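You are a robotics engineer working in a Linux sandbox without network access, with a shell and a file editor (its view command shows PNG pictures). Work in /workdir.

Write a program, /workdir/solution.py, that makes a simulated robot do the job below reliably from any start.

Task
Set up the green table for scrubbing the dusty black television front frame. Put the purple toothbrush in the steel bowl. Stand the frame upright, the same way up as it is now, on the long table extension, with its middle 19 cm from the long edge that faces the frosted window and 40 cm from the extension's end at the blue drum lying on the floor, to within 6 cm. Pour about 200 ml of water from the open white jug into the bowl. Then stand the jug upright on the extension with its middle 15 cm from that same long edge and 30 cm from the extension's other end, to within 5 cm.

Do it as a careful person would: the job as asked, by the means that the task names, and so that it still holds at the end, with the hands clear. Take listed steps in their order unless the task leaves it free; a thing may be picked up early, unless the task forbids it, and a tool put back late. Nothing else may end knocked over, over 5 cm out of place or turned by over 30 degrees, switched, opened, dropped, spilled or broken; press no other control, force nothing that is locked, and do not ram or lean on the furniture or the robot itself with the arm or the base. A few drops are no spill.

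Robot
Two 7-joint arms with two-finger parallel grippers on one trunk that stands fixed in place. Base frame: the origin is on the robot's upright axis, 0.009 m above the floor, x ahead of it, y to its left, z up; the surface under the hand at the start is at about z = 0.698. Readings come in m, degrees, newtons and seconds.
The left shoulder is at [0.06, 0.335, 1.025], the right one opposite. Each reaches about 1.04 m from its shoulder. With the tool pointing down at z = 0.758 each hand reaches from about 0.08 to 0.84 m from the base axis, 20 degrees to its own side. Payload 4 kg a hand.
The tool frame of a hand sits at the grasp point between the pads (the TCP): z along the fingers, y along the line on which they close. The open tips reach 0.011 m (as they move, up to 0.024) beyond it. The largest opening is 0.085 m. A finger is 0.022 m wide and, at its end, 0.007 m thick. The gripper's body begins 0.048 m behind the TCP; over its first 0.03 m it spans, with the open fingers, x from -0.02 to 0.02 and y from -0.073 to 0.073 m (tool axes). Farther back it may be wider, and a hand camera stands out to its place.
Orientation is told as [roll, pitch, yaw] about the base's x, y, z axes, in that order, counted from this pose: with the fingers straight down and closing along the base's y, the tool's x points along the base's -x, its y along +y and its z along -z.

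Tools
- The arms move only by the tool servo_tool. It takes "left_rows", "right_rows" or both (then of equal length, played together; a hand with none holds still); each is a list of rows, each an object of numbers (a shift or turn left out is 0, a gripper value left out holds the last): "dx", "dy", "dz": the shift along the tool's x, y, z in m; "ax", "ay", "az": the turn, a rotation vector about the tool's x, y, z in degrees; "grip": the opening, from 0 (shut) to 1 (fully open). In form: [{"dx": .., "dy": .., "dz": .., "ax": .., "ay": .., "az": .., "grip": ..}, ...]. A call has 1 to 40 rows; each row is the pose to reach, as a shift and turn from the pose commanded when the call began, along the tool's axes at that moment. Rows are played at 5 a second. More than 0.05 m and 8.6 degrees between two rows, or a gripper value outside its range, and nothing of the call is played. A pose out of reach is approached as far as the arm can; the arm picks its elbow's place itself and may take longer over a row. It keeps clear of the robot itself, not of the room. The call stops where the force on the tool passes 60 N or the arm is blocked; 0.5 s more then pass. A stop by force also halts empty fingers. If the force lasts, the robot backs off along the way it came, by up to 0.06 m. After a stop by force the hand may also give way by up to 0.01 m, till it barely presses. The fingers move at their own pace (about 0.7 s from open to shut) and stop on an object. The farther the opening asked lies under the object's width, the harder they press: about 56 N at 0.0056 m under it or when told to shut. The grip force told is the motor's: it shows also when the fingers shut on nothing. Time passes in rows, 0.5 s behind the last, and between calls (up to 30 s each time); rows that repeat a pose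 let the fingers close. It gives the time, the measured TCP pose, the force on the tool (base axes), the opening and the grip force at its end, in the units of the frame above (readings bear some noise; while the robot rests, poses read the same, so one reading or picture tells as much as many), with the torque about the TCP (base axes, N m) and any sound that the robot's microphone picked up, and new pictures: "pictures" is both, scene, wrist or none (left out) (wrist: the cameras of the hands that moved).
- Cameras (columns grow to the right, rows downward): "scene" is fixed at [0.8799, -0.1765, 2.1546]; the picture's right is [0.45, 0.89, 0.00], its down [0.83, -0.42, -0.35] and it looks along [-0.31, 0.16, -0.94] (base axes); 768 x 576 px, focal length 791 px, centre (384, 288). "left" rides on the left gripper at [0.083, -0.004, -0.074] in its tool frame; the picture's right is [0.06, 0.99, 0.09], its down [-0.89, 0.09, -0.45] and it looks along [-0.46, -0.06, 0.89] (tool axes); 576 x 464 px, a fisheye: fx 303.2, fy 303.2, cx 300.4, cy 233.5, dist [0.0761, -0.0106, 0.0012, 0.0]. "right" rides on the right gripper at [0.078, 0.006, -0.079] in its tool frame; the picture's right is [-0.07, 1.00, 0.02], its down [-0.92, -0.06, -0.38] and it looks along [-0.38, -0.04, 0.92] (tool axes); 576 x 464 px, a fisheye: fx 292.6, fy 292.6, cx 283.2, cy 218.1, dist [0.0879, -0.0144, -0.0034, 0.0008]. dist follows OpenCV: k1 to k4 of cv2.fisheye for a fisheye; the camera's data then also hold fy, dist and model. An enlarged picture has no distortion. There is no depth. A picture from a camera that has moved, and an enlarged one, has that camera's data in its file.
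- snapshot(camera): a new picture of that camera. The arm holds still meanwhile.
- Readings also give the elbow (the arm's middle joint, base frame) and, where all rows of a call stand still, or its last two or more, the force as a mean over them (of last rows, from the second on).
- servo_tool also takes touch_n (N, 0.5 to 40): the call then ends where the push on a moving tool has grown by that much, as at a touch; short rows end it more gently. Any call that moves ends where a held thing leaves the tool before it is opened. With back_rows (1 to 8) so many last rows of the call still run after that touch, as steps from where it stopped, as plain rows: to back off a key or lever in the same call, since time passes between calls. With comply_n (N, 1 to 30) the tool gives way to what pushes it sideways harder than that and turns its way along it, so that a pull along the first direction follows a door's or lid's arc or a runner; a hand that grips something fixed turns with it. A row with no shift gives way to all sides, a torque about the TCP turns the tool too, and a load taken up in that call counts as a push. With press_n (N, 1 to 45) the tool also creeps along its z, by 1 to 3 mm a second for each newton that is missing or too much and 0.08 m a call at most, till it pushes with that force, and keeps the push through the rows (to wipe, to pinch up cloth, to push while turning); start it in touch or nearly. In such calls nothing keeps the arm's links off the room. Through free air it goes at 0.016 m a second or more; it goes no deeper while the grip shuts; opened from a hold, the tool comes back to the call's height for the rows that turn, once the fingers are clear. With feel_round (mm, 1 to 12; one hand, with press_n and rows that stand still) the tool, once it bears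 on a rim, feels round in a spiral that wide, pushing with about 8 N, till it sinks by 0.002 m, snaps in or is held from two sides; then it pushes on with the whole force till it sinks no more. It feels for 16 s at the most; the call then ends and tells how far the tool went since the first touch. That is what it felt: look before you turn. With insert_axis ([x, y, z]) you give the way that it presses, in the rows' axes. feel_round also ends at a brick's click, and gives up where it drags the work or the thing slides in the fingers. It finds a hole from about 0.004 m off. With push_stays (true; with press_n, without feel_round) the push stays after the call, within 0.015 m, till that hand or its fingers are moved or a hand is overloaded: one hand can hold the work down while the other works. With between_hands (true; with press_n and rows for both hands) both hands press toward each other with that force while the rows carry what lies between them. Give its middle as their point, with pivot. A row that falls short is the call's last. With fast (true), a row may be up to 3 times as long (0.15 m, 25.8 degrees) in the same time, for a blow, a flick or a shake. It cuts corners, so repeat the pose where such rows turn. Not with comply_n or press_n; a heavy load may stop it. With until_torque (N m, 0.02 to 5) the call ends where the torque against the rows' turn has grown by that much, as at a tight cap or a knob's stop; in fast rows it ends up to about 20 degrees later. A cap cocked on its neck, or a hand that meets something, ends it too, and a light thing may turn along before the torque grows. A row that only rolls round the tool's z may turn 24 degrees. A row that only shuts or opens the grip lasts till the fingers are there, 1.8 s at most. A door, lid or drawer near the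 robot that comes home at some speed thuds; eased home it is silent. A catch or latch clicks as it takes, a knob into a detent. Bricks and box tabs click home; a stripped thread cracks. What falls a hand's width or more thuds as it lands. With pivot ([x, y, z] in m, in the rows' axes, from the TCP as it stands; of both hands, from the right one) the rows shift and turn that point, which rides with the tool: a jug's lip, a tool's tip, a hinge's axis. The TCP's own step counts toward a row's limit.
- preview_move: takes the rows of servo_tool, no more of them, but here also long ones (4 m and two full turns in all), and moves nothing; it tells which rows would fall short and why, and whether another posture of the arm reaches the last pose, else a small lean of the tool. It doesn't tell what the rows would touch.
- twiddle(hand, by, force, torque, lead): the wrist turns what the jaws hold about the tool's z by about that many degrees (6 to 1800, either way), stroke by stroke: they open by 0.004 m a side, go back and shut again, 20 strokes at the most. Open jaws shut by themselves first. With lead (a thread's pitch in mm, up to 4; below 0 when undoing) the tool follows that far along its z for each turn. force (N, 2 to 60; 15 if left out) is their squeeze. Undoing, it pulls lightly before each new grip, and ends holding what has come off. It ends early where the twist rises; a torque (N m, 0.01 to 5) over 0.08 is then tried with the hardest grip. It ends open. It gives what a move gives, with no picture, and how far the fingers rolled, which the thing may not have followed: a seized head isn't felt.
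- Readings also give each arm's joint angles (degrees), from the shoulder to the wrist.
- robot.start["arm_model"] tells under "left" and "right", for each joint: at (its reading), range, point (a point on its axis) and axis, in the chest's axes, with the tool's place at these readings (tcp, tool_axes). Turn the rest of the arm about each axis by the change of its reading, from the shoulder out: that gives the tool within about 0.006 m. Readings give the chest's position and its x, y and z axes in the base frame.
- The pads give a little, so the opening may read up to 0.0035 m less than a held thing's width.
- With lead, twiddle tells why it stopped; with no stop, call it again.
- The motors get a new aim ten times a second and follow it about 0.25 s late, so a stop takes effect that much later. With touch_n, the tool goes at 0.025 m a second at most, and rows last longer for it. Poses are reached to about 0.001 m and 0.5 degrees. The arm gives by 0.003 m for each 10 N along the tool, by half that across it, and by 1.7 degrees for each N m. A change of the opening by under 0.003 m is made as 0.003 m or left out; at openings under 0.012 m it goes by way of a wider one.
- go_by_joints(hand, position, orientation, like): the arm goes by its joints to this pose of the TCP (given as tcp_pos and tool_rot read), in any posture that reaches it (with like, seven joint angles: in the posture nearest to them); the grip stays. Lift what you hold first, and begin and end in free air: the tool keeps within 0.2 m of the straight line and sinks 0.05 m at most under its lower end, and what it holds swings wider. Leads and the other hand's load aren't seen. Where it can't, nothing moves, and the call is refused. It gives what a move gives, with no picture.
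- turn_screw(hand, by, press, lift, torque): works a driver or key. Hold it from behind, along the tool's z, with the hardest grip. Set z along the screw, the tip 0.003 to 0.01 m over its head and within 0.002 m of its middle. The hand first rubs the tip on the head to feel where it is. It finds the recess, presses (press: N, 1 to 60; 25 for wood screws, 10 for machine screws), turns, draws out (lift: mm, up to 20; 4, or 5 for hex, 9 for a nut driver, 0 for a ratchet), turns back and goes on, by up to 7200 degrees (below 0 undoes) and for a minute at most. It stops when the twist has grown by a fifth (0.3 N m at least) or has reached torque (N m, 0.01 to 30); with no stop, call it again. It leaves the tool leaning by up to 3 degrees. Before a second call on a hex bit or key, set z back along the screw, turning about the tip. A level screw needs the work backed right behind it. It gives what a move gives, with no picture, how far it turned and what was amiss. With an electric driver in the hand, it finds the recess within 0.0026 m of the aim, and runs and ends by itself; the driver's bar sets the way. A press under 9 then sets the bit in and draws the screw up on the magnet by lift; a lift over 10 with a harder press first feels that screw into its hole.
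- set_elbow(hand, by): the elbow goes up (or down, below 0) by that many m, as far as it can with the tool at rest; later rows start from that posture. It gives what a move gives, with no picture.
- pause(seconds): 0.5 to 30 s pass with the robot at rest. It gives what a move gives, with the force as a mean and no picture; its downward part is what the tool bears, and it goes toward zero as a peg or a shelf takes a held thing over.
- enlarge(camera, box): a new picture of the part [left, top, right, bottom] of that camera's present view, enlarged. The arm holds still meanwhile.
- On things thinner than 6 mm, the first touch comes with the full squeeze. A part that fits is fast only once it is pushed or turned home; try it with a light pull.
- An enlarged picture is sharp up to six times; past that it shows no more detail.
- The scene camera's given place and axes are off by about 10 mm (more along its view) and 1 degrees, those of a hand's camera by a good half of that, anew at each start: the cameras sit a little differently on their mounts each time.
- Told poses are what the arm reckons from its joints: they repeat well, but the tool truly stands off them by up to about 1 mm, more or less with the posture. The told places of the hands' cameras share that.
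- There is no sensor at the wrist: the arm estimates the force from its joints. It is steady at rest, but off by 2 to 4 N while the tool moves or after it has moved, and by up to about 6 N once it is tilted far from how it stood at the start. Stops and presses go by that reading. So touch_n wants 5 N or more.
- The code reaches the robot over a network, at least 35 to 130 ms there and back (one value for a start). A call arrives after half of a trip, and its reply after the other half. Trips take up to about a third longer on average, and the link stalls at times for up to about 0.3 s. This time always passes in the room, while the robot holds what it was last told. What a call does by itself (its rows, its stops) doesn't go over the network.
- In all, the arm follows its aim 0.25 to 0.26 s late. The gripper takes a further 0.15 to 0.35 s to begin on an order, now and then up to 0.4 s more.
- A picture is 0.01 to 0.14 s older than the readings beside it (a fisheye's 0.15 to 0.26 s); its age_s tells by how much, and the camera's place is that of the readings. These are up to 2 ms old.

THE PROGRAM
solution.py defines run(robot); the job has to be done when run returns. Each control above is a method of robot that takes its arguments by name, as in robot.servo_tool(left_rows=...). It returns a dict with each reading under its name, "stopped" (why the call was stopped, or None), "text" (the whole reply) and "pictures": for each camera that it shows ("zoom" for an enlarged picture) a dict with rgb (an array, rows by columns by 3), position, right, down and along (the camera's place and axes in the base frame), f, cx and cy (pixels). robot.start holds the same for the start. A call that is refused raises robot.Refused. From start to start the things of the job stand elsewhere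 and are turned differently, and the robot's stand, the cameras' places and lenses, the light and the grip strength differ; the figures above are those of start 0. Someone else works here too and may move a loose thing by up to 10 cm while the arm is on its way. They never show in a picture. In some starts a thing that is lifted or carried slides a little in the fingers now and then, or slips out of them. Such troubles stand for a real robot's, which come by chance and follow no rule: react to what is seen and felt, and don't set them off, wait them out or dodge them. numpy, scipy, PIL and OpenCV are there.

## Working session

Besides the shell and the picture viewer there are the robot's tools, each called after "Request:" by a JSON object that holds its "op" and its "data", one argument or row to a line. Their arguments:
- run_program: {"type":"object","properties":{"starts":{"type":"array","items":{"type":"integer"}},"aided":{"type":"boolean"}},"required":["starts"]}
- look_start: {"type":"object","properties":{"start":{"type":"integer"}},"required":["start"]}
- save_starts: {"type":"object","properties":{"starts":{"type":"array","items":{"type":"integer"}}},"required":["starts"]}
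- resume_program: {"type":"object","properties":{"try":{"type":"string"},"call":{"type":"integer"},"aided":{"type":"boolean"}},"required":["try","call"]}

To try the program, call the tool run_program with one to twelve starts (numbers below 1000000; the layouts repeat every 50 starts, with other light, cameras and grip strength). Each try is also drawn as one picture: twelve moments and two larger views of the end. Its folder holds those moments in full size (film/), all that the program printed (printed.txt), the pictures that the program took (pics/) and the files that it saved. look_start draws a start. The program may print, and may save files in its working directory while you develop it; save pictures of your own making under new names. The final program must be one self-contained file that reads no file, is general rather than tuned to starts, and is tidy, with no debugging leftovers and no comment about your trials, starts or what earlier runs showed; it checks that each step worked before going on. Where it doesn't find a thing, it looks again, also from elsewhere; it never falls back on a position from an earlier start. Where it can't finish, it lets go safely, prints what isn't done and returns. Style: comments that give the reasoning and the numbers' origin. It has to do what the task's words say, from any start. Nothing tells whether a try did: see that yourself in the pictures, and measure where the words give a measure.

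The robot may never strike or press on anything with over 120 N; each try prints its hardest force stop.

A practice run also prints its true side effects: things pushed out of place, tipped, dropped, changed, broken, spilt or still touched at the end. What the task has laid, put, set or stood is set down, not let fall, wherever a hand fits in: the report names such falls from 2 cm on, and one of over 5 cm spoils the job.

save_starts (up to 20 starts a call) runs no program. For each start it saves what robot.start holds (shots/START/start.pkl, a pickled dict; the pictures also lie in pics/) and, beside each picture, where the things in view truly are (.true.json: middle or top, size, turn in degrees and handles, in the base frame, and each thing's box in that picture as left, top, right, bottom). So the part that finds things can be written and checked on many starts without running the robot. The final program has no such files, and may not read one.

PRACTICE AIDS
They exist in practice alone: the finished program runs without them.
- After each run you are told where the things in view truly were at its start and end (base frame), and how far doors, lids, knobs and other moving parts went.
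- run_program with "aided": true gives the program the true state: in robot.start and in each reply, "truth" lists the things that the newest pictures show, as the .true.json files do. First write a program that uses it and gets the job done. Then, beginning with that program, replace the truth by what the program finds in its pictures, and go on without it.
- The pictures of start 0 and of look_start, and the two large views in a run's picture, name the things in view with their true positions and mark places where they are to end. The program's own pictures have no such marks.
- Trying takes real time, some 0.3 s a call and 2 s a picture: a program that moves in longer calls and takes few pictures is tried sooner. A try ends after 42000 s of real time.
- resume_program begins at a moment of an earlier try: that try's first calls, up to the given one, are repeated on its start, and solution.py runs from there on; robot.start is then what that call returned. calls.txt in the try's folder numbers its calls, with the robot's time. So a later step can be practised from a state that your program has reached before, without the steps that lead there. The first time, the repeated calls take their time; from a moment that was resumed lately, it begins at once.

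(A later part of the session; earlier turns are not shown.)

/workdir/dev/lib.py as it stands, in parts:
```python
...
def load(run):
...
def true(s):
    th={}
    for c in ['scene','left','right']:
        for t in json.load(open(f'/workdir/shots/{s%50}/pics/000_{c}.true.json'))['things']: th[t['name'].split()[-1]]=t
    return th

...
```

```bash
cd /workdir && cat dev/base.py dev/lib.py dev/t4.py dev/t8.py dev/e3.py dev/e6.py dev/mont.py dev/show.py
```

```text
import numpy as np, cv2, pickle
from scipy.spatial.transform import Rotation as Rot
np.set_printoptions(suppress=True,linewidth=220,precision=4)
R0=np.diag([-1.,1.,-1.])
Z=np.array([0,0,1.])
def unit(v):
    v=np.asarray(v,float); return v/np.linalg.norm(v)
def rpy2R(rpy): return Rot.from_euler('xyz',rpy,degrees=True).as_matrix()@R0
def R2rpy(R): return Rot.from_matrix(R@R0).as_euler('xyz',degrees=True)
def rot(axis,deg): return Rot.from_rotvec(unit(axis)*np.radians(deg)).as_matrix()
def axes(z,x=None,y=None):
    z=unit(z)
    if x is not None:
        y=unit(np.cross(z,x)); x=np.cross(y,z)
    else:
        x=unit(np.cross(y,z)); y=np.cross(z,x)
    return np.column_stack([x,y,z])
class Cam:
    def __init__(s,p):
        s.rgb=p.get('rgb'); s.pos=np.array(p['position'],float)
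        s.R=np.column_stack([p['right'],p['down'],p['along']]).astype(float)
        s.f=p['f']; s.fy=p.get('fy',p['f']); s.cx=p['cx']; s.cy=p['cy']
        s.k=np.array(p['dist']) if p.get('model')=='fisheye' else None
    def project(s,P):
        q=(np.asarray(P,float)-s.pos)@s.R
        if s.k is None:
            a=q[...,0]/q[...,2]; b=q[...,1]/q[...,2]
        else:
            r=np.hypot(q[...,0],q[...,1])+1e-12; t=np.arctan2(r,q[...,2]); t2=t*t
            d=t*(1+t2*(s.k[0]+t2*(s.k[1]+t2*(s.k[2]+t2*s.k[3]))))
            a=q[...,0]*d/r; b=q[...,1]*d/r
        return np.stack([s.f*a+s.cx,s.fy*b+s.cy],-1)
    def rays(s,uv):
        uv=np.asarray(uv,float); a=(uv[...,0]-s.cx)/s.f; b=(uv[...,1]-s.cy)/s.fy
        if s.k is None: q=np.stack([a,b,np.ones_like(a)],-1)
        else:
            d=np.hypot(a,b)+1e-12; t=d.copy()
            for _ in range(12):
                t2=t*t; t=d/(1+t2*(s.k[0]+t2*(s.k[1]+t2*(s.k[2]+t2*s.k[3]))))
            q=np.stack([a/d*np.sin(t),b/d*np.sin(t),np.cos(t)],-1)
        q=q@s.R.T
        return q/np.linalg.norm(q,axis=-1,keepdims=True)
    def on_plane(s,uv,z):
        d=s.rays(uv); return s.pos+d*((z-s.pos[2])/d[...,2])[...,None]
class Arm:
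    def __init__(s,robot,side):
        s.r=robot; s.side=side; s.take(robot.start); s.sync()
    def take(s,o):
        s.o=o
    def get(s,k): return np.array(s.o[s.side+'_'+k],float)
    def sync(s):
        s.p=s.get('tcp_pos'); s.R=rpy2R(s.get('tool_rot'))
    def rows(s,poses,grip=None):
        rows=[]
        for p,R in poses:
            d=s.R.T@(p-s.p); a=np.degrees(Rot.from_matrix(s.R.T@R).as_rotvec())
            row=dict(zip(('dx','dy','dz','ax','ay','az'),map(float,[*d,*a])))
            if grip is not None: row['grip']=float(grip)
            rows.append(row)
        return rows
    def play(s,poses,grip=None,**kw):
        for i in range(0,len(poses),40):
            ch=poses[i:i+40]
            o=s.r.servo_tool(**{s.side+'_rows':s.rows(ch,grip)},**kw); s.take(o)
            if o['stopped']:
                print(s.side,'STOP',o['stopped']); s.sync(); return o
            s.p,s.R=ch[-1]
            if 'out of reach' in o['text']:
                print('short',[l for l in o['text'].splitlines() if 'reach' in l]); s.sync(); return o
        return o
    def line(s,p,R=None,step=0.04,ang=7):
        p=np.array(p,float); R=s.R if R is None else R
        rv=Rot.from_matrix(R@s.R.T).as_rotvec()
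        n=int(max(1,np.ceil(np.linalg.norm(p-s.p)/step),np.ceil(np.degrees(np.linalg.norm(rv))/ang)))
        return [(s.p+(p-s.p)*t,Rot.from_rotvec(rv*t).as_matrix()@s.R) for t in np.arange(1,n+1)/n]
    def go(s,p,R=None,step=0.04,ang=7,grip=None,**kw):
        return s.play(s.line(p,R,step,ang),grip,**kw)
    def hold(s,n=3,grip=None,**kw): return s.play([(s.p,s.R)]*n,grip,**kw)
    def joints_to(s,p,R,like=None):
        kw={} if like is None else {'like':[float(v) for v in like]}
        o=s.r.go_by_joints(hand=s.side,position=[float(v) for v in p],orientation=[float(v) for v in R2rpy(R)],**kw)
        s.take(o); s.sync(); return o
    def mount(s):
        st=s.r.start; c=Cam(st['pictures'][s.side]); R=rpy2R(st[s.side+'_tool_rot'])
        return R.T@(c.pos-np.array(st[s.side+'_tcp_pos'])),R.T@c.R
    def state(s): return f"t={s.o['clock']} p={s.get('tcp_pos')} r={s.get('tool_rot')} F={s.get('ft_force')} M={s.get('moment')} w={s.get('gripper_width')} gf={s.get('gripper_force')} q={s.get('joint angles')}"
def truth(o): 
    t=o['truth']
    if isinstance(t,dict): t=t.get('things',t)
    return {x['name']:x for x in t}
class Chain:
    def __init__(s,start,side):
        m=start['arm_model'][side]; C=np.array(start['chest axes'],float).T; c=np.array(start['chest position'],float)
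        s.q0=np.radians(m['at']); s.lim=np.radians(m['range'])
        s.pt=np.array(m['point'])@C.T+c; ax=np.array(m['axis'])@C.T; s.ax=ax/np.linalg.norm(ax,axis=1)[:,None]
        s.tcp=C@np.array(m['tcp'])+c; s.Rt=Rot.from_matrix(C@np.array(m['tool_axes']).T).as_matrix()
        s.K=np.array([[[0,-a[2],a[1]],[a[2],0,-a[0]],[-a[1],a[0],0]] for a in s.ax]); s.K2=s.K@s.K
    def fk(s,q):
        # q: (n,7)
        q=q-s.q0; n=len(q); R=np.tile(np.eye(3),(n,1,1)); t=np.zeros((n,3)); P=np.zeros((n,7,3)); A=np.zeros((n,7,3))
        for i in range(7):
            P[:,i]=R@s.pt[i]+t; A[:,i]=R@s.ax[i]
            Ri=np.eye(3)+np.sin(q[:,i])[:,None,None]*s.K[i]+(1-np.cos(q[:,i]))[:,None,None]*s.K2[i]
            R=R@Ri; t=P[:,i]-R@s.pt[i]
        return R@s.tcp+t,R@s.Rt,P,A
    def ik(s,q,p,R,iters=30,centre=0.0):
        q=q.copy(); mid=s.lim.mean(1); half=(s.lim[:,1]-s.lim[:,0])/2
        for k in range(iters+1):
            pp,RR,P,A=s.fk(q)
            e=np.concatenate([p-pp,0.3*Rot.from_matrix(R@RR.transpose(0,2,1)).as_rotvec()],1)
            if k==iters: break
            J=np.concatenate([np.cross(A,pp[:,None]-P),0.3*A],2).transpose(0,2,1)
            g=-centre*((q-mid)/half)**3*(k<iters-2)
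            r=e-(J@g[...,None])[...,0]
            dq=g+(J.transpose(0,2,1)@np.linalg.solve(J@J.transpose(0,2,1)+1e-4*np.eye(6),r[...,None]))[...,0]
            dq*=np.minimum(1,0.5/(np.abs(dq).max(1,keepdims=True)+1e-9))
            q=np.clip(q+dq,s.lim[:,0],s.lim[:,1])
        return q,np.linalg.norm(e,axis=1),P
    def plan(s,poses,n=150,seed=0):
        rng=np.random.default_rng(seed); q=rng.uniform(s.lim[:,0],s.lim[:,1],(n,7))
        q,e,P=s.ik(q,*poses[0],40); q=q[e<1e-3]
        if len(q)==0: return None
        Q=[q]; worst=np.zeros(len(q)); PP=[]
        for p,R in poses:
            q,e,P=s.ik(q,p,R,4,0.02); Q.append(q); worst=np.maximum(worst,e); PP.append(P)
        Q=np.array(Q); PP=np.array(PP)
        margin=np.degrees(np.minimum(Q-s.lim[:,0],s.lim[:,1]-Q).min((0,2)))
        elbow=PP[:,:,3,2].min(0)
        return Q,margin,elbow,worst,PP
def path(keys,step=0.04,ang=8):
    out=[keys[0]]
    for (p0,R0_),(p1,R1) in zip(keys,keys[1:]):
        rv=Rot.from_matrix(R1@R0_.T).as_rotvec()
        n=int(max(1,np.ceil(np.linalg.norm(p1-p0)/step),np.ceil(np.degrees(np.linalg.norm(rv))/ang)))
        out+=[(p0+(p1-p0)*t,Rot.from_rotvec(rv*t).as_matrix()@R0_) for t in np.arange(1,n+1)/n]
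    return out
def best_posture(ch,keys,verbose=True):
    r=ch.plan(path(keys))
    if r is None: return None
    Q,margin,elbow,worst,PP=r
    sc=np.minimum(margin,30)+100*np.minimum(elbow-1.15,0)-1000*worst
    i=np.argmax(sc)
    if verbose: print('posture',np.degrees(Q[0,i]).round(),np.degrees(Q[-1,i]).round(),margin[i].round(),elbow[i].round(2),worst[i].round(4))
    return np.degrees(Q[0,i])
def tool(yaw,pitch,up=1):
    h=rot(Z,yaw)@[1,0,0]
    z=-h*np.cos(np.radians(pitch))-Z*np.sin(np.radians(pitch))
    return axes(z,y=np.cross(Z,h)*up)
def look(A,eye,at,up=Z):
    m,Rm=A.mount()
    z=unit(np.array(at)-eye); right=unit(np.cross(z,up))
    Rt=np.column_stack([right,np.cross(z,right),z])@Rm.T
    return np.array(eye)-Rt@m,Rot.from_matrix(Rt).as_matrix()
def home(A):
    sg=1 if A.side=='left' else -1
    d=sg*np.sign(A.get('joint angles')[6])
    p=np.array([0.5,sg*0.35,1.2])
    A.go(np.array([A.p[0],A.p[1],1.16]),rot(Z,d*30)@R0)
    A.go(p,rot(Z,d*179.9)@R0)
    A.joints_to(p,A.R,[0,15,0,60,0,105,0]); print(A.state())
import glob,pickle,json,time,sys
for f in sorted(glob.glob('/workdir/src/*.py')): exec(compile(open(f).read(),f,'exec'))
sys.path.insert(0,'/workdir/dev')
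from mont import mont
np.set_printoptions(suppress=True,linewidth=220,precision=4)
S9=[0,1,4,5,9,12,13,15,18,21,25,28]
def load(run):
    p=pickle.load(open(f'/workdir/runs/{run}/pics.pkl','rb')); V={}
    for k,v in p.items():
        cam=v['cam']; o=dict(v['o'])
        if cam!='scene' and 'clock' not in o:
            v0=V[cam+'0']; mount=compose(inverse(v0.told),v0.carrier)
            tp=compose((v['position'],np.column_stack([v['right'],v['down'],v['along']])),mount)
            o={cam+'_tcp_pos':tp[0],cam+'_tool_rot':Rotation.from_matrix(tp[1]@FINGERS_DOWN).as_euler('xyz',degrees=True),cam+'_gripper_width':0.0853}
        V[k]=View(v,cam,o)
    return V
def true(s):
    th={}
    for c in ['scene','left','right']:
        for t in json.load(open(f'/workdir/shots/{s%50}/pics/000_{c}.true.json'))['things']: th[t['name'].split()[-1]]=t
    return th

def loadc(s):
    V=load(f'009_start{s}'); z,err,col=pickle.load(open('/workdir/dev/cal.pkl','rb'))[s]
    for v in V.values(): v.correct(err[v.camera]); v.hide_fingers(); v.table_colour=col[v.camera]
    return V,z,col
def extra(run,key,cam,s=0):
    V,z,col=loadc(s); err=pickle.load(open('/workdir/dev/cal.pkl','rb'))[s][1]
    v=pickle.load(open(f'/workdir/runs/{run}/pics.pkl','rb'))[key]; o={}
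    if cam!='scene':
        v0=V[cam+'0']; mount=compose(inverse(v0.told),v0.carrier)
        tp=compose((v['position'],np.column_stack([v['right'],v['down'],v['along']])),mount)
        o={cam+'_tcp_pos':tp[0],cam+'_tool_rot':Rotation.from_matrix(tp[1]@FINGERS_DOWN).as_euler('xyz',degrees=True),cam+'_gripper_width':0.0853}
    w=View(v,cam,o); w.correct(err[cam]); w.hide_fingers(); w.table_colour=col[cam]; return w
def plane(v,o,a,b,ar,br,step=0.0005,gain=1):
    A,B=np.meshgrid(np.arange(*ar,step),np.arange(br[1],br[0],-step)); P=o+A[...,None]*a+B[...,None]*b
    im=np.ascontiguousarray(np.clip(v.at(P)*gain,0,255).astype(np.uint8)[...,::-1])
    for t in np.arange(-0.4,0.4,0.02):
        for u in np.arange(-0.4,0.4,0.02):
            big=abs(t*10-round(t*10))<1e-6 and abs(u*10-round(u*10))<1e-6
            cv2.circle(im,(int(round((t-ar[0])/step)),int(round((br[1]-u)/step))),3 if big else 1,(0,0,255) if abs(t)+abs(u)>1e-6 else (255,0,0),-1)
    return im
exec(open('dev/lib.py').read())
cal={}
for s in S9:
    V=load(f'009_start{s}'); T=true(s); t=time.time()
    vs=[V[k] for k in V if k not in('scene0',)]
    col=table_colours(vs,0.7)
    z,err=calibrate(vs,0.7,col); t=time.time()-t
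    sp=common_spots(vs,z,col,0.012)
    g=np.concatenate([(a.on_plane(pa,z)-b.on_plane(pb,z))[:,:2] for a,pa,b,pb in sp])
    print(s,'dz %.1f'%(1000*(z-T['extension']['top'][2])),len(g),sum(len(x[1]) for x in sp if x[2].camera=='scene'),'res %.2f'%(1000*g.std()),*[np.r_[e[:3]*1000,np.degrees(e[3:])].round(1) for e in err.values()],'%.1fs'%t)
    cal[s]=(z,err,col)
    if s in(0,21): print('  ',{k:table_colours([v],z)[v.camera].round() .astype(int).tolist() for k,v in V.items()})
pickle.dump(cal,open('dev/cal.pkl','wb'))
ims=[(V[k].rgb*(0.5+0.5*V[k].free[...,None])+(1-V[k].free[...,None])*[60,0,0]).astype(np.uint8)[...,::-1] for k in ('left3','right3')]
mont(ims,'/tmp/a.png',2,450)
exec(open('dev/lib.py').read())
def err(t,T,ref):
    return '%4.0f %4.0f y%5.1f s%5.1f'%(*(1000*(t.foot-T['centre']))[:2],0 if t.shape.round else wrap(t.yaw-T['yaw']),100*(t.scale/(T['size'][0]/ref)-1))
for s in S9:
    V,z,col=loadc(s); T=true(s); out=[]; t0=time.time()
    e=Extension([V[k] for k in V if k!='scene0'],z,col)
    for shape,n,ref,ks in ((BOWL,'bowl',0.2,['right1','right2','scene1']),(JUG,'jug',0.17,['right1','right2','scene1','left0']),(FRAME,'frame',0.442,['left3','scene1'])):
        t,m=find_anywhere(shape,[V[k] for k in ks],z,1.0); out.append('| '+err(t,T[n],ref)+' m%.2f'%m)
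    for k in ('right3','left3','scene1'):
        try:
            b=Brush(V[k],z); tb=T['toothbrush']; out.append('|%3.0f %3.0f y%4.1f l%3.0f'%(*(1000*(b.middle-tb['centre']))[:2],wrap(yaw_of(b.to_head)-tb['yaw']),1000*(b.length-tb['size'][0])))
        except Trouble: out.append('| none')
    print('%2d'%s,'%3.0f'%(1000*(np.diff(e.ends)[0]-T['extension']['size'][0])),*out,'%.0fs'%(time.time()-t0),flush=True)
def run(robot):
    L=Arm(robot,'left'); R=Arm(robot,'right'); T=truth(robot.start)
    pics={}
    def snap(name,cam,box=None):
        if box: o=robot.enlarge(camera=cam,box=box); pics[name]=o['pictures']['zoom']
        else: o=robot.snapshot(camera=cam); pics[name]=o['pictures'][cam]
        return o
    j=T['water jug']; J=np.array([*j['centre'][:2],j['foot_top_z'][0]]); yaw=j['yaw']
    B=np.array([*T['wash bowl']['centre'][:2],J[2]])
    h=rot(Z,yaw)@[1,0,0]; s=np.cross(Z,h)
    home(L); home(R)
    L.go(*look(L,B+[0.03,0.2,0.33],B+Z*0.08)); print(L.state())
    Rg=tool(yaw,15,1); g=np.array(j['handles'][0])+Z*0.005-h*0.005
    pre=g-Rg[:,2]*0.06
    R.go([0.45,-0.4,1.0],tool(-90,30)); R.go(pre,Rg);  print(R.state())
    R.go(g,step=0.02,grip=0.6); R.hold(3); print(R.state())
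    R.hold(5,grip=0); print(R.state()); snap('r3','right')
    R.go(R.p+Z*0.02,step=0.005); R.go(R.p+Z*0.05,step=0.01);  print(R.state()); print(truth(snap('r4','right'))['water jug'])
    h=rot(Z,-90)@[1,0,0]; Rp=tool(-90,15); ax=np.cross(h,Z)
    def pose(t):
        off=np.interp(t,[0,45,75,90,130],[0.2,0.1,0.035,0.03,0.02]); hh=np.interp(t,[0,45,75,90,130],[0.33,0.27,0.2,0.18,0.15])
        T=rot(ax,t); return B+h*off+Z*hh+T@(h*0.083-Z*0.09),T@Rp
    R.go(*pose(0),step=0.015,ang=3); print(R.state())
    R.play([pose(t) for t in np.arange(2,61,2)])
    c=Cam(robot.start['pictures']['scene']); u,v=c.project(B+Z*0.04)
    for t in range(60,122,3):
        R.play([pose(t)]); f=[R.get('ft_force')[2]]
        for k in range(5): R.take(robot.pause(seconds=0.5)); f.append(R.get('ft_force')[2])
        o=snap(f'l{t}','left'); tr=truth(o)
        print(t,np.array(f),R.o['clock'],R.get('moment'),R.get('gripper_width'),tr['water jug']['tilt'],[l for l in R.o['text'].splitlines() if not l.startswith(('left','right','chest','clock'))])
        if t%2==0: snap(f's{t}','scene',[int(u-64),int(v-64),int(u+64),int(v+64)]); snap(f'r{t}','right')
    print(tr,R.state())
    R.play([pose(t) for t in np.arange(120,-1,-3)]); print(R.state()); print(truth(snap('end','left')))
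    pickle.dump(pics,open('pics.pkl','wb'))
def run(robot):
    L=Arm(robot,'left'); R=Arm(robot,'right')
    pics={}
    def keep(name,o,cam):
        pics[name]=dict(o['pictures'][cam]); pics[name]['o']={k:v for k,v in o.items() if k!='pictures'}; pics[name]['cam']=cam
    def snap(name,cam): keep(name,robot.snapshot(camera=cam),cam)
    for c in ('left','right','scene'): keep(c+'0',robot.start,c)
    for A in (L,R):
        sg=1 if A.side=='left' else -1
        d=sg*np.sign(A.get('joint angles')[6])
        p=np.array([0.5,sg*0.35,1.2])
        A.go(np.array([A.p[0],A.p[1],1.16]),rot(Z,d*30)@R0)
        A.go([0.5,sg*0.25,1.18],rot(Z,d*90)@R0); snap(A.side+'1',A.side)
        A.go(p,rot(Z,d*179.9)@R0)
        A.joints_to(p,A.R,[0,15,0,60,0,105,0]); snap(A.side+'2',A.side)
    L.joints_to(*look(L,np.array([0.47,0.2,1.27]),[0.76,0.24,0.8]),[20,10,0,100,40,60,-70]); snap('left3','left'); print(L.get('joint angles'))
    L.joints_to([0.5,0.35,1.2],rot(Z,180)@R0,[0,15,0,60,0,105,0])
    R.go(*look(R,np.array([0.55,-0.15,1.22]),[0.63,-0.12,0.72])); snap('right3','right'); print(R.get('joint angles'))
    R.go(*look(R,np.array([0.4,-0.45,1.25]),[0.38,-0.3,0.85])); snap('right4','right'); print(R.get('joint angles'))
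    snap('scene1','scene')
    pickle.dump(pics,open('pics.pkl','wb'))
import sys, cv2, numpy as np
def mont(files,out,cols=3,w=None,labels=None):
    ims=[]
    for i,f in enumerate(files):
        im=cv2.imread(f) if isinstance(f,str) else f.copy()
        if w: im=cv2.resize(im,(w,int(im.shape[0]*w/im.shape[1])),interpolation=cv2.INTER_AREA)
        lab=labels[i] if labels else (f[-32:] if isinstance(f,str) else str(i))
        cv2.putText(im,str(lab),(3,14),0,0.45,(0,255,255),1)
        ims.append(im)
    H=max(i.shape[0] for i in ims);W=max(i.shape[1] for i in ims)
    rows=(len(ims)+cols-1)//cols
    M=np.zeros((rows*H,cols*W,3),np.uint8)
    for k,i in enumerate(ims):
        M[k//cols*H:k//cols*H+i.shape[0],k%cols*W:k%cols*W+i.shape[1]]=i
    cv2.imwrite(out,M)
if __name__=='__main__':
    mont(sys.argv[4:],sys.argv[1],int(sys.argv[2]),int(sys.argv[3]))
import pickle,sys,glob; sys.path.insert(0,'/workdir/dev')
from mont import mont
D=sorted(glob.glob('/workdir/runs/'+sys.argv[1]+'*'))[-1]
p=pickle.load(open(D+'/pics.pkl','rb'))
k=sys.argv[4:]
mont([p[x]['rgb'][...,::-1] for x in k],'/tmp/a.png',int(sys.argv[2]),int(sys.argv[3]),k)
```

View /workdir/start0/pics/000_scene.png

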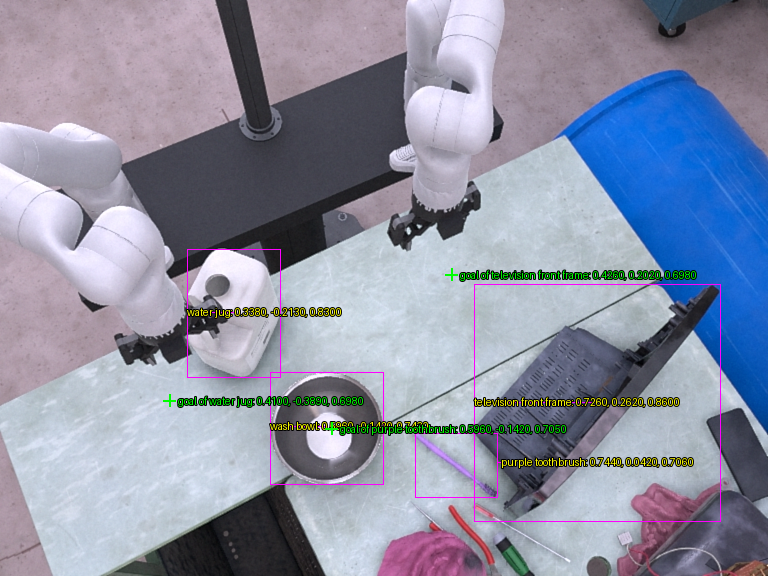

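```bash
cd /workdir && rm -f /tmp/a.png && python3 dev/show.py 009_start0 3 520 left0 left2 left3 right1 right2 right3; ls runs; cat shots/0/pics/000_scene.true.json | head -c 3000
```

```text
003_start0
004_start0
005_start0
006_start0
007_start0
008_start0
009_start0
009_start1
009_start12
009_start13
009_start15
009_start18
009_start21
009_start25
009_start28
009_start4
009_start5
009_start9
{"time_s": 0.0, "things": [{"name": "purple toothbrush", "centre": [0.744, 0.042, 0.706], "size": [0.183, 0.012, 0.015], "yaw": 26.0, "tilt": 0, "foot_top_z": [0.698, 0.714], "box": [415, 433, 497, 497]}, {"name": "wash bowl", "centre": [0.596, -0.142, 0.743], "size": [0.196, 0.193, 0.088], "yaw": 8.0, "tilt": 0, "foot_top_z": [0.698, 0.787], "box": [270, 372, 383, 484]}, {"name": "television front frame", "centre": [0.726, 0.262, 0.86], "size": [0.434, 0.161, 0.323], "yaw": -69.0, "tilt": 0, "foot_top_z": [0.698, 1.022], "box": [474, 284, 720, 521]}, {"name": "table extension", "top": [0.436, -0.044, 0.698], "size": [1.257, 0.363], "yaw": -88.0}, {"name": "water jug", "centre": [0.338, -0.213, 0.83], "size": [0.167, 0.116, 0.263], "yaw": -47.0, "tilt": 0, "foot_top_z": [0.698, 0.962], "handles": [[0.385, -0.263, 0.866]], "box": [187, 249, 280, 377]}]}
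```

View /tmp/a.png

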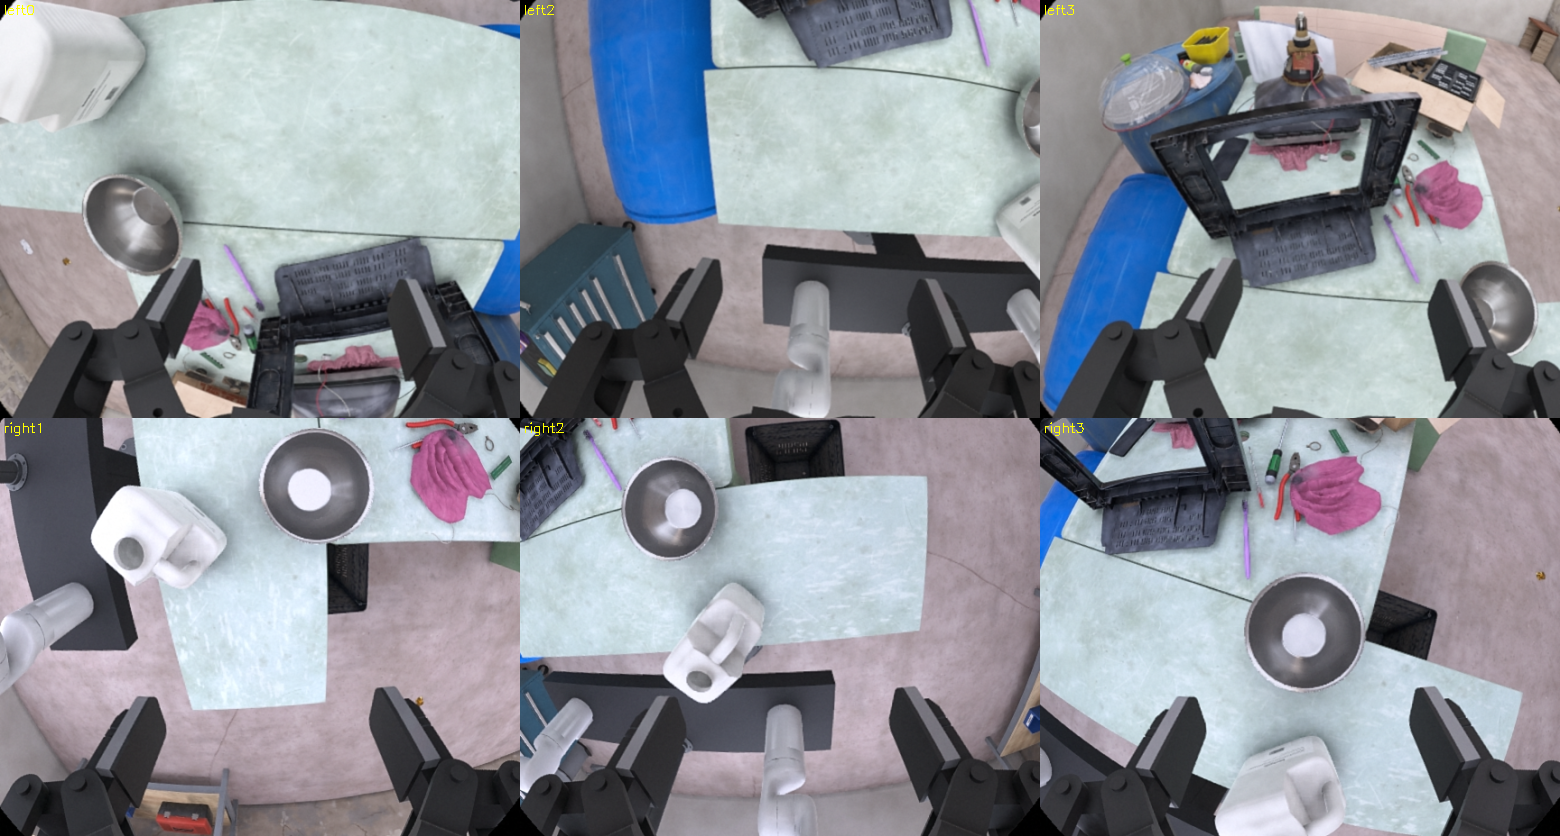

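```bash
cd /workdir && cut -c1-230 runs/006_start0/printed.txt | head -60; python3 - <<'E'
import pickle
s=pickle.load(open('shots/0/start.pkl','rb'))
print({k:v for k,v in s.items() if k not in('pictures','text')})
E
```

```text
t=7.5 p=[0.5004 0.3501 1.1996] r=[  0.3   0.1 179.8] F=[-0.5  0.2 -0.1] M=[-0.13 -0.06  0.02] w=0.0853 gf=0.1 q=[ -0.2  19.1   4.8  54.9  -1.9 106.    4.4]
t=21.5 p=[ 0.4998 -0.35    1.2   ] r=[   0.     0.2 -179.8] F=[-1.1  1.3 -0.5] M=[-0.22 -0.22  0.11] w=0.0853 gf=0.1 q=[  0.9  18.9   6.2  55.1  -2.1 105.9   4.6]
t=25.6 p=[0.6143 0.0263 0.92  ] r=[-2.1 65.7 73.3] F=[-0.3  3.   0.3] M=[-0.25 -0.1   0.02] w=0.0853 gf=0.0 q=[-10.3  65.1 -30.5  63.4 -39.5  72.1 117.3]
t=31.1 p=[ 0.4202 -0.3012  0.8859] r=[  0.2  75.2 -46.9] F=[1.  2.7 1.6] M=[-0.82 -0.84  0.32] w=0.0853 gf=0.1 q=[-27.5  67.6 -17.8  71.5 -21.1 107.8 149.3]
t=33.6 p=[ 0.3808 -0.2595  0.8715] r=[  0.1  75.2 -47. ] F=[-0.1  4.2  1.1] M=[-0.83 -0.52  0.38] w=0.0512 gf=0.1 q=[-26.7  65.4 -19.1  83.7 -21.7  97.5 151.4]
t=35.8 p=[ 0.3808 -0.2595  0.8716] r=[  0.1  75.3 -46.9] F=[0.6 4.1 0.8] M=[-0.71 -0.45  0.41] w=0.0232 gf=55.4 q=[-26.7  65.4 -19.1  83.6 -21.7  97.5 151.4]
t=39.1 p=[ 0.3809 -0.2598  0.9414] r=[ -0.2  74.9 -47.4] F=[ 2.   2.9 -9.1] M=[-0.99 -0.77  0.18] w=0.0232 gf=55.6 q=[-26.9  57.3 -19.3  84.9 -24.5 102.9 148.3]
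{'name': 'water jug', 'centre': [0.339, -0.213, 0.899], 'size': [0.167, 0.116, 0.263], 'yaw': -48.0, 'tilt': 0, 'foot_top_z': [0.767, 1.032], 'handles': [[0.384, -0.263, 0.936]]}
t=44.5 p=[ 0.5948 -0.4248  0.9377] r=[ -1.1  75.1 -91.2] F=[ 1.4  2.6 -7.7] M=[-1.48 -0.6   0.24] w=0.0232 gf=55.6 q=[-42.2  70.2 -15.7  50.9 -45.3 105.8 126.7]
60 [-11.4  -9.8  -9.9  -9.9  -9.8  -9.8] 57.3 [ 0.   -0.39  0.11] 0.0232 61 []
63 [ -9.5 -10.2 -10.4 -10.3 -10.3 -10.1] 64.3 [ 0.39 -0.07  0.07] 0.0232 63 []
66 [-10.6  -9.7 -11.2 -10.3  -9.4  -9.4] 70.6 [ 0.27 -0.69 -0.05] 0.0232 66 []
69 [-10.1 -11.4 -10.3 -11.7 -10.8 -11.9] 77.1 [ 0.23 -0.51 -0.14] 0.0232 69 []
72 [ -9.5 -10.5 -11.  -10.4  -8.8 -11.9] 83.1 [ 0.   -0.74 -0.01] 0.0232 72 []
75 [-10.  -11.2 -11.1 -11.7 -11.8 -11.3] 89.4 [ 0.47 -0.53  0.11] 0.0232 75 []
78 [ -8.9 -11.4 -10.1  -9.9 -10.1 -10.2] 95.5 [ 0.24 -0.99  0.11] 0.0232 78 []
81 [-10.3 -10.6 -12.5 -10.  -10.6 -11.1] 102.4 [ 0.16 -0.72  0.12] 0.0232 81 []
84 [-11.8 -11.3  -9.5 -10.2 -10.2 -10.1] 108.4 [ 0.61 -0.24  0.12] 0.0232 84 []
87 [-11.  -11.3 -11.3 -11.2 -11.2 -11.3] 114.8 [ 0.57 -0.6   0.05] 0.0232 87 []
90 [-12.3 -12.2 -12.3 -12.2 -12.2 -12.1] 121.0 [ 0.24 -0.46  0.27] 0.0232 89 []
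93 [-11.8 -11.5 -11.6 -11.5 -11.6 -11.7] 127.2 [ 0.29 -0.52  0.22] 0.0232 92 []
96 [-10.6 -10.5 -10.6 -10.5 -10.5 -10.5] 133.2 [ 0.26 -0.57  0.3 ] 0.0232 95 []
99 [-11.7 -11.5 -11.6 -11.7 -11.6 -11.6] 139.4 [ 0.48 -0.24  0.29] 0.0232 98 []
102 [-12.5 -11.8 -11.7 -11.8 -11.8 -11.9] 145.8 [ 0.48 -0.72  0.41] 0.0232 101 []
105 [-10.8 -10.6 -10.6 -10.6 -10.5 -10.6] 151.9 [ 0.55 -0.49  0.4 ] 0.0232 103 []
108 [-11.7 -11.  -10.9 -10.7 -10.7 -10.5] 158.0 [ 0.61 -0.47  0.34] 0.0232 106 []
111 [ -9.9 -10.6 -10.4 -10.2 -10.1 -10.1] 164.9 [ 0.45 -0.21  0.32] 0.0232 109 []
114 [-9.4 -9.5 -9.3 -9.2 -9.1 -9.1] 170.9 [ 0.08 -0.36  0.26] 0.0232 113 []
117 [-8.3 -8.3 -8.  -8.  -7.8 -7.7] 177.1 [ 0.21 -0.16  0.29] 0.0232 115 []
120 [-7.4 -7.1 -7.2 -7.  -7.  -7. ] 183.9 [ 0.32 -0.29  0.58] 0.0232 118 []
{'purple toothbrush': {'name': 'purple toothbrush', 'centre': [0.744, 0.042, 0.706], 'size': [0.183, 0.012, 0.015], 'yaw': 26.0, 'tilt': 0, 'foot_top_z': [0.698, 0.714]}, 'wash bowl': {'name': 'wash bowl', 'centre': [0.596, -0.142
t=194.1 p=[ 0.5948 -0.4245  0.9368] r=[ -0.7  74.8 -90.9] F=[ 0.5  4.1 -5.6] M=[-0.91 -0.4  -0.06] w=0.0232 gf=55.3 q=[-41.9  69.9 -15.1  51.3 -45.6 105.6 127.1]
{'purple toothbrush': {'name': 'purple toothbrush', 'centre': [0.744, 0.042, 0.706], 'size': [0.183, 0.012, 0.015], 'yaw': 26.0, 'tilt': 0, 'foot_top_z': [0.698, 0.714]}, 'wash bowl': {'name': 'wash bowl', 'centre': [0.596, -0.142
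{'stopped': None, 'clock': 0.0, 'left_tcp_pos': [0.4429, 0.1257, 1.0425], 'left_tool_rot': [0.1, -0.2, 0.0], 'left_ft_force': [0.0, 0.0, 0.0], 'left_moment': [0.0, 0.0, 0.0], 'left_gripper_width': 0.0853, 'left_gripper_force': 0.0, 'left_joint angles': [2.1, 21.9, -37.9, 84.8, 13.7, 77.8, 139.2], 'left_elbow': [0.2129, 0.3309, 1.4169], 'right_tcp_pos': [0.4606, -0.2891, 1.0851], 'right_tool_rot': [0.0, -0.1, 0.0], 'right_ft_force': [0.0, 0.0, 0.0], 'right_moment': [0.0, 0.0, 0.0], 'right_gripper_width': 0.0853, 'right_gripper_force': 0.0, 'right_joint angles': [131.7, -32.0, 93.1, 86.7, 32.0, 91.0, 142.7], 'right_elbow': [0.2141, -0.4839, 1.3848], 'chest position': [-0.0, 0.0001, 1.0247], 'chest axes': [[1.0, 0.0004, 0.0], [-0.0004, 1.0, 0.0], [0.0, 0.0, 1.0]], 'arm_model': {'left': {'at': [2.11, 21.92, -37.87, 84.83, 13.73, 77.82, 139.19], 'range': [[-175.0, 175.0], [-126.0, 126.0], [-175.0, 175.0], [2.0, 145.0], [-175.0, 175.0], [-117.0, 117.0], [-175.0, 175.0]], 'point': [[0.06, 0.33, -0.1284], [0.0602, 0.3354, 0.0], [0.1389, 0.3388, 0.1952], [0.2136, 0.3311, 0.3918], [0.364, 0.193, 0.3495], [0.4423, 0.1252, 0.3273], [0.4427, 0.1253, 0.1598]], 'axis': [[0.0, 0.0, -1.0], [0.0368, 0.9993, 0.0], [0.3731, -0.0138, 0.9277], [0.5981, 0.7679, -0.2292], [0.74, -0.639, -0.2099], [0.6541, 0.7564, 0.003], [0.0028, 0.0015, -1.0]], 'slides': [False, False, False, False, False, False, False], 'tcp': [0.4431, 0.1255, 0.0178], 'tool_axes': [[-1.0, 0.0007, -0.0028], [0.0007, 1.0, 0.0015], [0.0028, 0.0015, -1.0]]}, 'right': {'at': [131.66, -31.96, 93.09, 86.75, 31.95, 91.02, 142.65], 'range': [[-175.0, 175.0], [-126.0, 126.0], [-175.0, 175.0], [2.0, 145.0], [-175.0, 175.0], [-117.0, 117.0], [-175.0, 175.0]], 'point': [[0.06, -0.33, -0.1284], [0.064, -0.3264, 0.0], [0.1428, -0.4054, 0.1785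], [0.2135, -0.4843, 0.3604], [0.3759, -0.3537, 0.3678], [0.46, -0.2894, 0.3699], [0.4602, -0.2891, 0.2025]], 'axis': [[0.0, 0.0, 1.0], [-0.7471, -0.6647, 0.0], [-0.3518, 0.3954, -0.8484], [-0.5229, 0.6687, 0.5285], [-0.7951, -0.6062, -0.0197], [-0.6063, 0.7953, -0.0007], [-0.0019, -0.0006, 1.0]], 'slides': [False, False, False, False, False, False, False], 'tcp': [0.4605, -0.289, 0.0604], 'tool_axes': [[-1.0, 0.0005, -0.0019], [0.0005, 1.0, 0.0006], [0.0019, 0.0006, -1.0]]}}}
```

```bash
cd /workdir && python3 - <<'E'
exec(open('dev/lib.py').read())
for s in range(30):
    T=true(s); st=pickle.load(open(f'shots/{s}/start.pkl','rb'))
    f=lambda n:'%5.2f %5.2f %4.0f'%(*T[n]['centre'][:2],T[n]['yaw']) if n in T else '   -'
    print('%2d'%s,'z%.3f'%T['extension']['top'][2],'jug',f('jug'),'bowl',f('bowl')[:11],'br',f('toothbrush'),'fr',f('frame'),np.round(st['left_tcp_pos'],2),np.round(st['right_tcp_pos'],2),np.round(st['left_joint angles']).astype(int),np.round(st['right_joint angles']).astype(int))
E
```

```text
 0 z0.698 jug  0.34 -0.21  -47 bowl  0.60 -0.14 br  0.74  0.04   26 fr  0.73  0.26  -69 [0.44 0.13 1.04] [ 0.46 -0.29  1.09] [  2  22 -38  85  14  78 139] [132 -32  93  87  32  91 143]
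 1 z0.715 jug  0.40 -0.15    5 bowl  0.62 -0.14 br  0.76  0.08   27 fr  0.74  0.31  -69 [0.44 0.13 1.13] [ 0.42 -0.18  1.11] [  7  18 -30  72   9  92 145] [ -8  15 -41  81  10  87 148]
 2 z0.718 jug  0.34 -0.18  -92 bowl  0.62 -0.24 br  0.78 -0.04   20 fr  0.78  0.19  -75 [0.45 0.07 1.07] [ 0.46 -0.29  1.06] [ 22  23 -18  75   7  83 141] [-43  32 -80  88  31  87 143]
 3 z0.724 jug  0.42 -0.22  -63 bowl  0.72 -0.14 br  0.82  0.06   29 fr  0.79  0.28  -66 [0.5  0.22 1.06] [ 0.49 -0.24  1.07] [-16  26 -47  79  19  83 149] [-29  30 -67  80  27  88 144]
 4 z0.724 jug  0.35 -0.33 -108 bowl  0.60 -0.29 br  0.74 -0.10   18 fr  0.76  0.12  -77 [0.46 0.01 1.16] [ 0.43 -0.34  1.12] [ 38  30  -1  46   0 104 141] [118 -32  81  87  32  97 146]
 5 z0.712 jug  0.33 -0.20  160 bowl  0.65 -0.29 br  0.77 -0.08   18 fr  0.78  0.14  -77 [0.46 0.04 1.14] [ 0.46 -0.3   1.05] [ 34  26  -4  55   2  99 143] [-44  33 -80  90  32  85 142]
 6 z0.721 jug  0.34 -0.26  -90 bowl  0.60 -0.20 br  0.74 -0.00   24 fr  0.73  0.22  -72 [0.45 0.1  1.12] [ 0.44 -0.32  1.08] [ 15  20 -23  70   8  91 143] [-52  35 -92  89  35  92 141]
 7 z0.711 jug  0.40 -0.17  -93 bowl  0.66 -0.10 br  0.80  0.09   26 fr  0.79  0.32  -69 [0.49 0.24 1.03] [ 0.43 -0.16  1.07] [-28  31 -64  86  28  81 142] [  0  16 -32  86   8  81 148]
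 8 z0.726 jug  0.38 -0.22  -22 bowl  0.69 -0.19 br  0.79  0.03   28 fr  0.77  0.25  -68 [0.45 0.11 1.12] [ 0.42 -0.2   1.09] [ 13  20 -25  72   8  90 143] [-29  21 -71  86  20  86 138]
 9 z0.722 jug  0.42 -0.24   87 bowl  0.63 -0.21 br  0.80 -0.01   18 fr  0.81  0.21  -77 [0.44 0.14 1.12] [ 0.44 -0.32  1.11] [ -1  18 -39  75  12  90 143] [-51  34 -93  83  34  98 142]
10 z0.724 jug  0.31 -0.24  -74 bowl  0.54 -0.14 br  0.73  0.07   26 fr  0.71  0.29  -70 [0.43 0.15 1.07] [ 0.42 -0.18  1.1 ] [  5  16 -28  85   8  81 147] [ -8  15 -41  82  10  86 148]
11 z0.706 jug  0.37 -0.13   78 bowl  0.62 -0.07 br  0.76  0.13   29 fr  0.73  0.35  -66 [0.41 0.2  1.11] [ 0.42 -0.2   1.1 ] [-27  18 -65  83  16  89 143] [-12  13 -41  86   8  85 151]
12 z0.738 jug  0.38 -0.18   -2 bowl  0.60 -0.15 br  0.78  0.05   27 fr  0.76  0.28  -69 [0.33 0.55 1.15] [ 0.39 -0.25  1.16] [ -31    5    9   82   -1   93 -140] [-27   6 -47  80   5  95 161]
13 z0.729 jug  0.38 -0.22 -173 bowl  0.60 -0.26 br  0.78 -0.06   18 fr  0.79  0.17  -77 [0.45 0.1  1.06] [ 0.47 -0.41  1.07] [ 13  22 -26  79  10  82 141] [  33   23   67   85  -21   85 -147]
14 z0.714 jug  0.36 -0.21  172 bowl  0.57 -0.27 br  0.73 -0.08   18 fr  0.75  0.14  -77 [0.45 0.08 1.09] [ 0.46 -0.38  1.06] [ 22  23 -17  71   6  87 142] [  44   25   76   90  -24   84 -147]
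15 z0.723 jug  0.29 -0.14   -5 bowl  0.52 -0.21 br  0.75 -0.05   18 fr  0.76  0.18  -77 [0.45 0.12 1.05] [ 0.4  -0.23  1.11] [  7  22 -32  82  11  79 140] [132 -28  83  90  28  93 132]
16 z0.699 jug  0.41 -0.19 -174 bowl  0.65 -0.24 br  0.81 -0.04   21 fr  0.81  0.19  -74 [0.45 0.07 1.06] [ 0.5  -0.31  1.05] [ 22  23 -17  75   7  82 141] [-40  41 -84  82  41  92 140]
17 z0.711 jug  0.32 -0.26  -49 bowl  0.56 -0.17 br  0.73  0.03   24 fr  0.72  0.24  -71 [0.45 0.09 1.05] [ 0.46 -0.29  1.06] [ 17  23 -22  80   8  79 141] [-42  32 -79  87  31  87 143]
18 z0.714 jug  0.46 -0.12  179 bowl  0.71 -0.14 br  0.81  0.08   29 fr  0.78  0.30  -67 [0.44 0.14 1.06] [ 0.49 -0.24  1.04] [ -2  21 -42  84  14  80 140] [-20  25 -49  84  19  79 150]
19 z0.716 jug  0.40 -0.14  -88 bowl  0.63 -0.12 br  0.78  0.09   30 fr  0.74  0.31  -65 [0.42 0.18 1.14] [ 0.4  -0.23  1.12] [ -4  14 -36  76   8  93 150] [-42  22 -83  85  21  92 140]
20 z0.725 jug  0.36 -0.18  176 bowl  0.66 -0.24 br  0.79 -0.04   22 fr  0.79  0.19  -73 [0.37 0.07 1.13] [ 0.39 -0.25  1.15] [ 43  12   5  78  -1  91 141] [-50  22 -92  83  22  98 141]
21 z0.737 jug  0.45 -0.13    3 bowl  0.68 -0.16 br  0.82  0.06   26 fr  0.80  0.29  -69 [0.44 0.14 1.12] [ 0.4  -0.23  1.14] [  4  18 -33  74  10  91 144] [-40  21 -83  81  21  96 140]
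22 z0.726 jug  0.33 -0.32  -93 bowl  0.58 -0.26 br  0.78 -0.06   20 fr  0.78  0.16  -75 [0.54 0.06 1.11] [ 0.45 -0.31  1.11] [ 23  36 -14  46   8  99 146] [-48  35 -92  83  36  97 140]
23 z0.713 jug  0.37 -0.29  -93 bowl  0.58 -0.25 br  0.77 -0.06   21 fr  0.78  0.16  -74 [0.45 0.07 1.09] [ 0.45 -0.3   1.08] [ 23  23 -16  71   6  87 142] [-47  34 -87  86  34  92 142]
24 z0.733 jug  0.42 -0.25  -82 bowl  0.63 -0.13 br  0.78  0.08   28 fr  0.76  0.31  -67 [0.44 0.13 1.1 ] [ 0.43 -0.17  1.08] [  7  19 -30  77   9  86 144] [ -7  17 -42  84  11  83 145]
25 z0.711 jug  0.46 -0.15  178 bowl  0.73 -0.09 br  0.80  0.15   30 fr  0.77  0.37  -65 [0.52 0.26 1.04] [ 0.42 -0.2   1.1 ] [-26  34 -61  79  29  83 146] [-21  16 -55  85  13  86 146]
26 z0.697 jug  0.42 -0.13   96 bowl  0.65 -0.14 br  0.76  0.06   25 fr  0.74  0.28  -71 [0.44 0.13 1.08] [ 0.41 -0.21  1.11] [  4  19 -34  80  10  84 143] [-16  10 -42  86   7  86 154]
27 z0.713 jug  0.42 -0.15  -61 bowl  0.69 -0.19 br  0.80  0.03   21 fr  0.81  0.25  -74 [0.44 0.14 1.13] [ 0.46 -0.29  1.08] [  8  18 -28  73   8  92 146] [-43  32 -82  85  32  90 143]
28 z0.724 jug  0.32 -0.20   78 bowl  0.57 -0.20 br  0.76  0.02   26 fr  0.74  0.24  -70 [0.45 0.6  1.09] [ 0.46 -0.29  1.07] [ -20   23   24   70   -9   89 -137] [-42  32 -80  86  31  88 143]
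29 z0.720 jug  0.30 -0.19  -35 bowl  0.60 -0.17 br  0.74  0.02   20 fr  0.75  0.24  -75 [0.44 0.15 1.05] [ 0.39 -0.25  1.14] [ -2  20 -39  87  12  78 142] [-48  22 -90  84  22  96 140]
```

```bash
cd /workdir
python3 - <<'E'
exec(open('dev/lib.py').read())
for s in range(0,30,2):
    T=true(s)
    print(s,*['%.3f'%(T[n]['size'][i]/r) for n,i,r in (('extension',0,1.28),('jug',0,.17),('jug',2,.268),('bowl',0,.2),('frame',0,.442),('frame',2,.329),('toothbrush',0,.186))])
E
grep -n "go_by" runs/009_start0/calls.txt | head; head -12 runs/009_start0/calls.txt | cut -c1-200; rm -f /tmp/a.png; python3 dev/show.py 006_start0 4 400 l99 l105 l108 l114 s102 s108 s114 end
```

```text
0 0.982 0.982 0.981 0.980 0.982 0.982 0.984
2 1.000 1.000 1.000 1.000 1.000 1.000 1.000
4 1.018 1.018 1.019 1.020 1.018 1.018 1.016
6 1.000 1.000 1.000 1.000 1.000 1.000 1.000
8 1.000 1.000 1.000 1.000 1.000 1.000 1.000
10 1.000 1.000 1.000 1.000 1.000 1.000 1.000
12 1.020 1.024 1.019 1.020 1.020 1.021 1.022
14 0.980 0.982 0.981 0.980 0.982 0.982 0.978
16 0.984 0.988 0.985 0.985 0.984 0.985 0.984
18 1.000 1.000 1.000 1.000 1.000 1.000 1.000
20 1.017 1.018 1.019 1.015 1.018 1.018 1.016
22 1.000 1.000 1.000 1.000 1.000 1.000 1.000
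24 1.020 1.024 1.019 1.020 1.020 1.018 1.022
26 0.982 0.982 0.981 0.980 0.982 0.982 0.984
28 1.000 1.000 1.000 1.000 1.000 1.000 1.000
5:5 8.1 s go_by_joints
11:11 22.6 s go_by_joints
13:13 27.9 s go_by_joints
15:15 33.2 s go_by_joints
1 1.6 s servo_tool
2 3.9 s servo_tool
3 4.0 s snapshot
4 7.1 s servo_tool
5 8.1 s go_by_joints
6 8.1 s snapshot
7 9.7 s servo_tool
8 12.0 s servo_tool
9 12.1 s snapshot
10 15.2 s servo_tool
11 22.6 s go_by_joints
12 22.7 s snapshot
```

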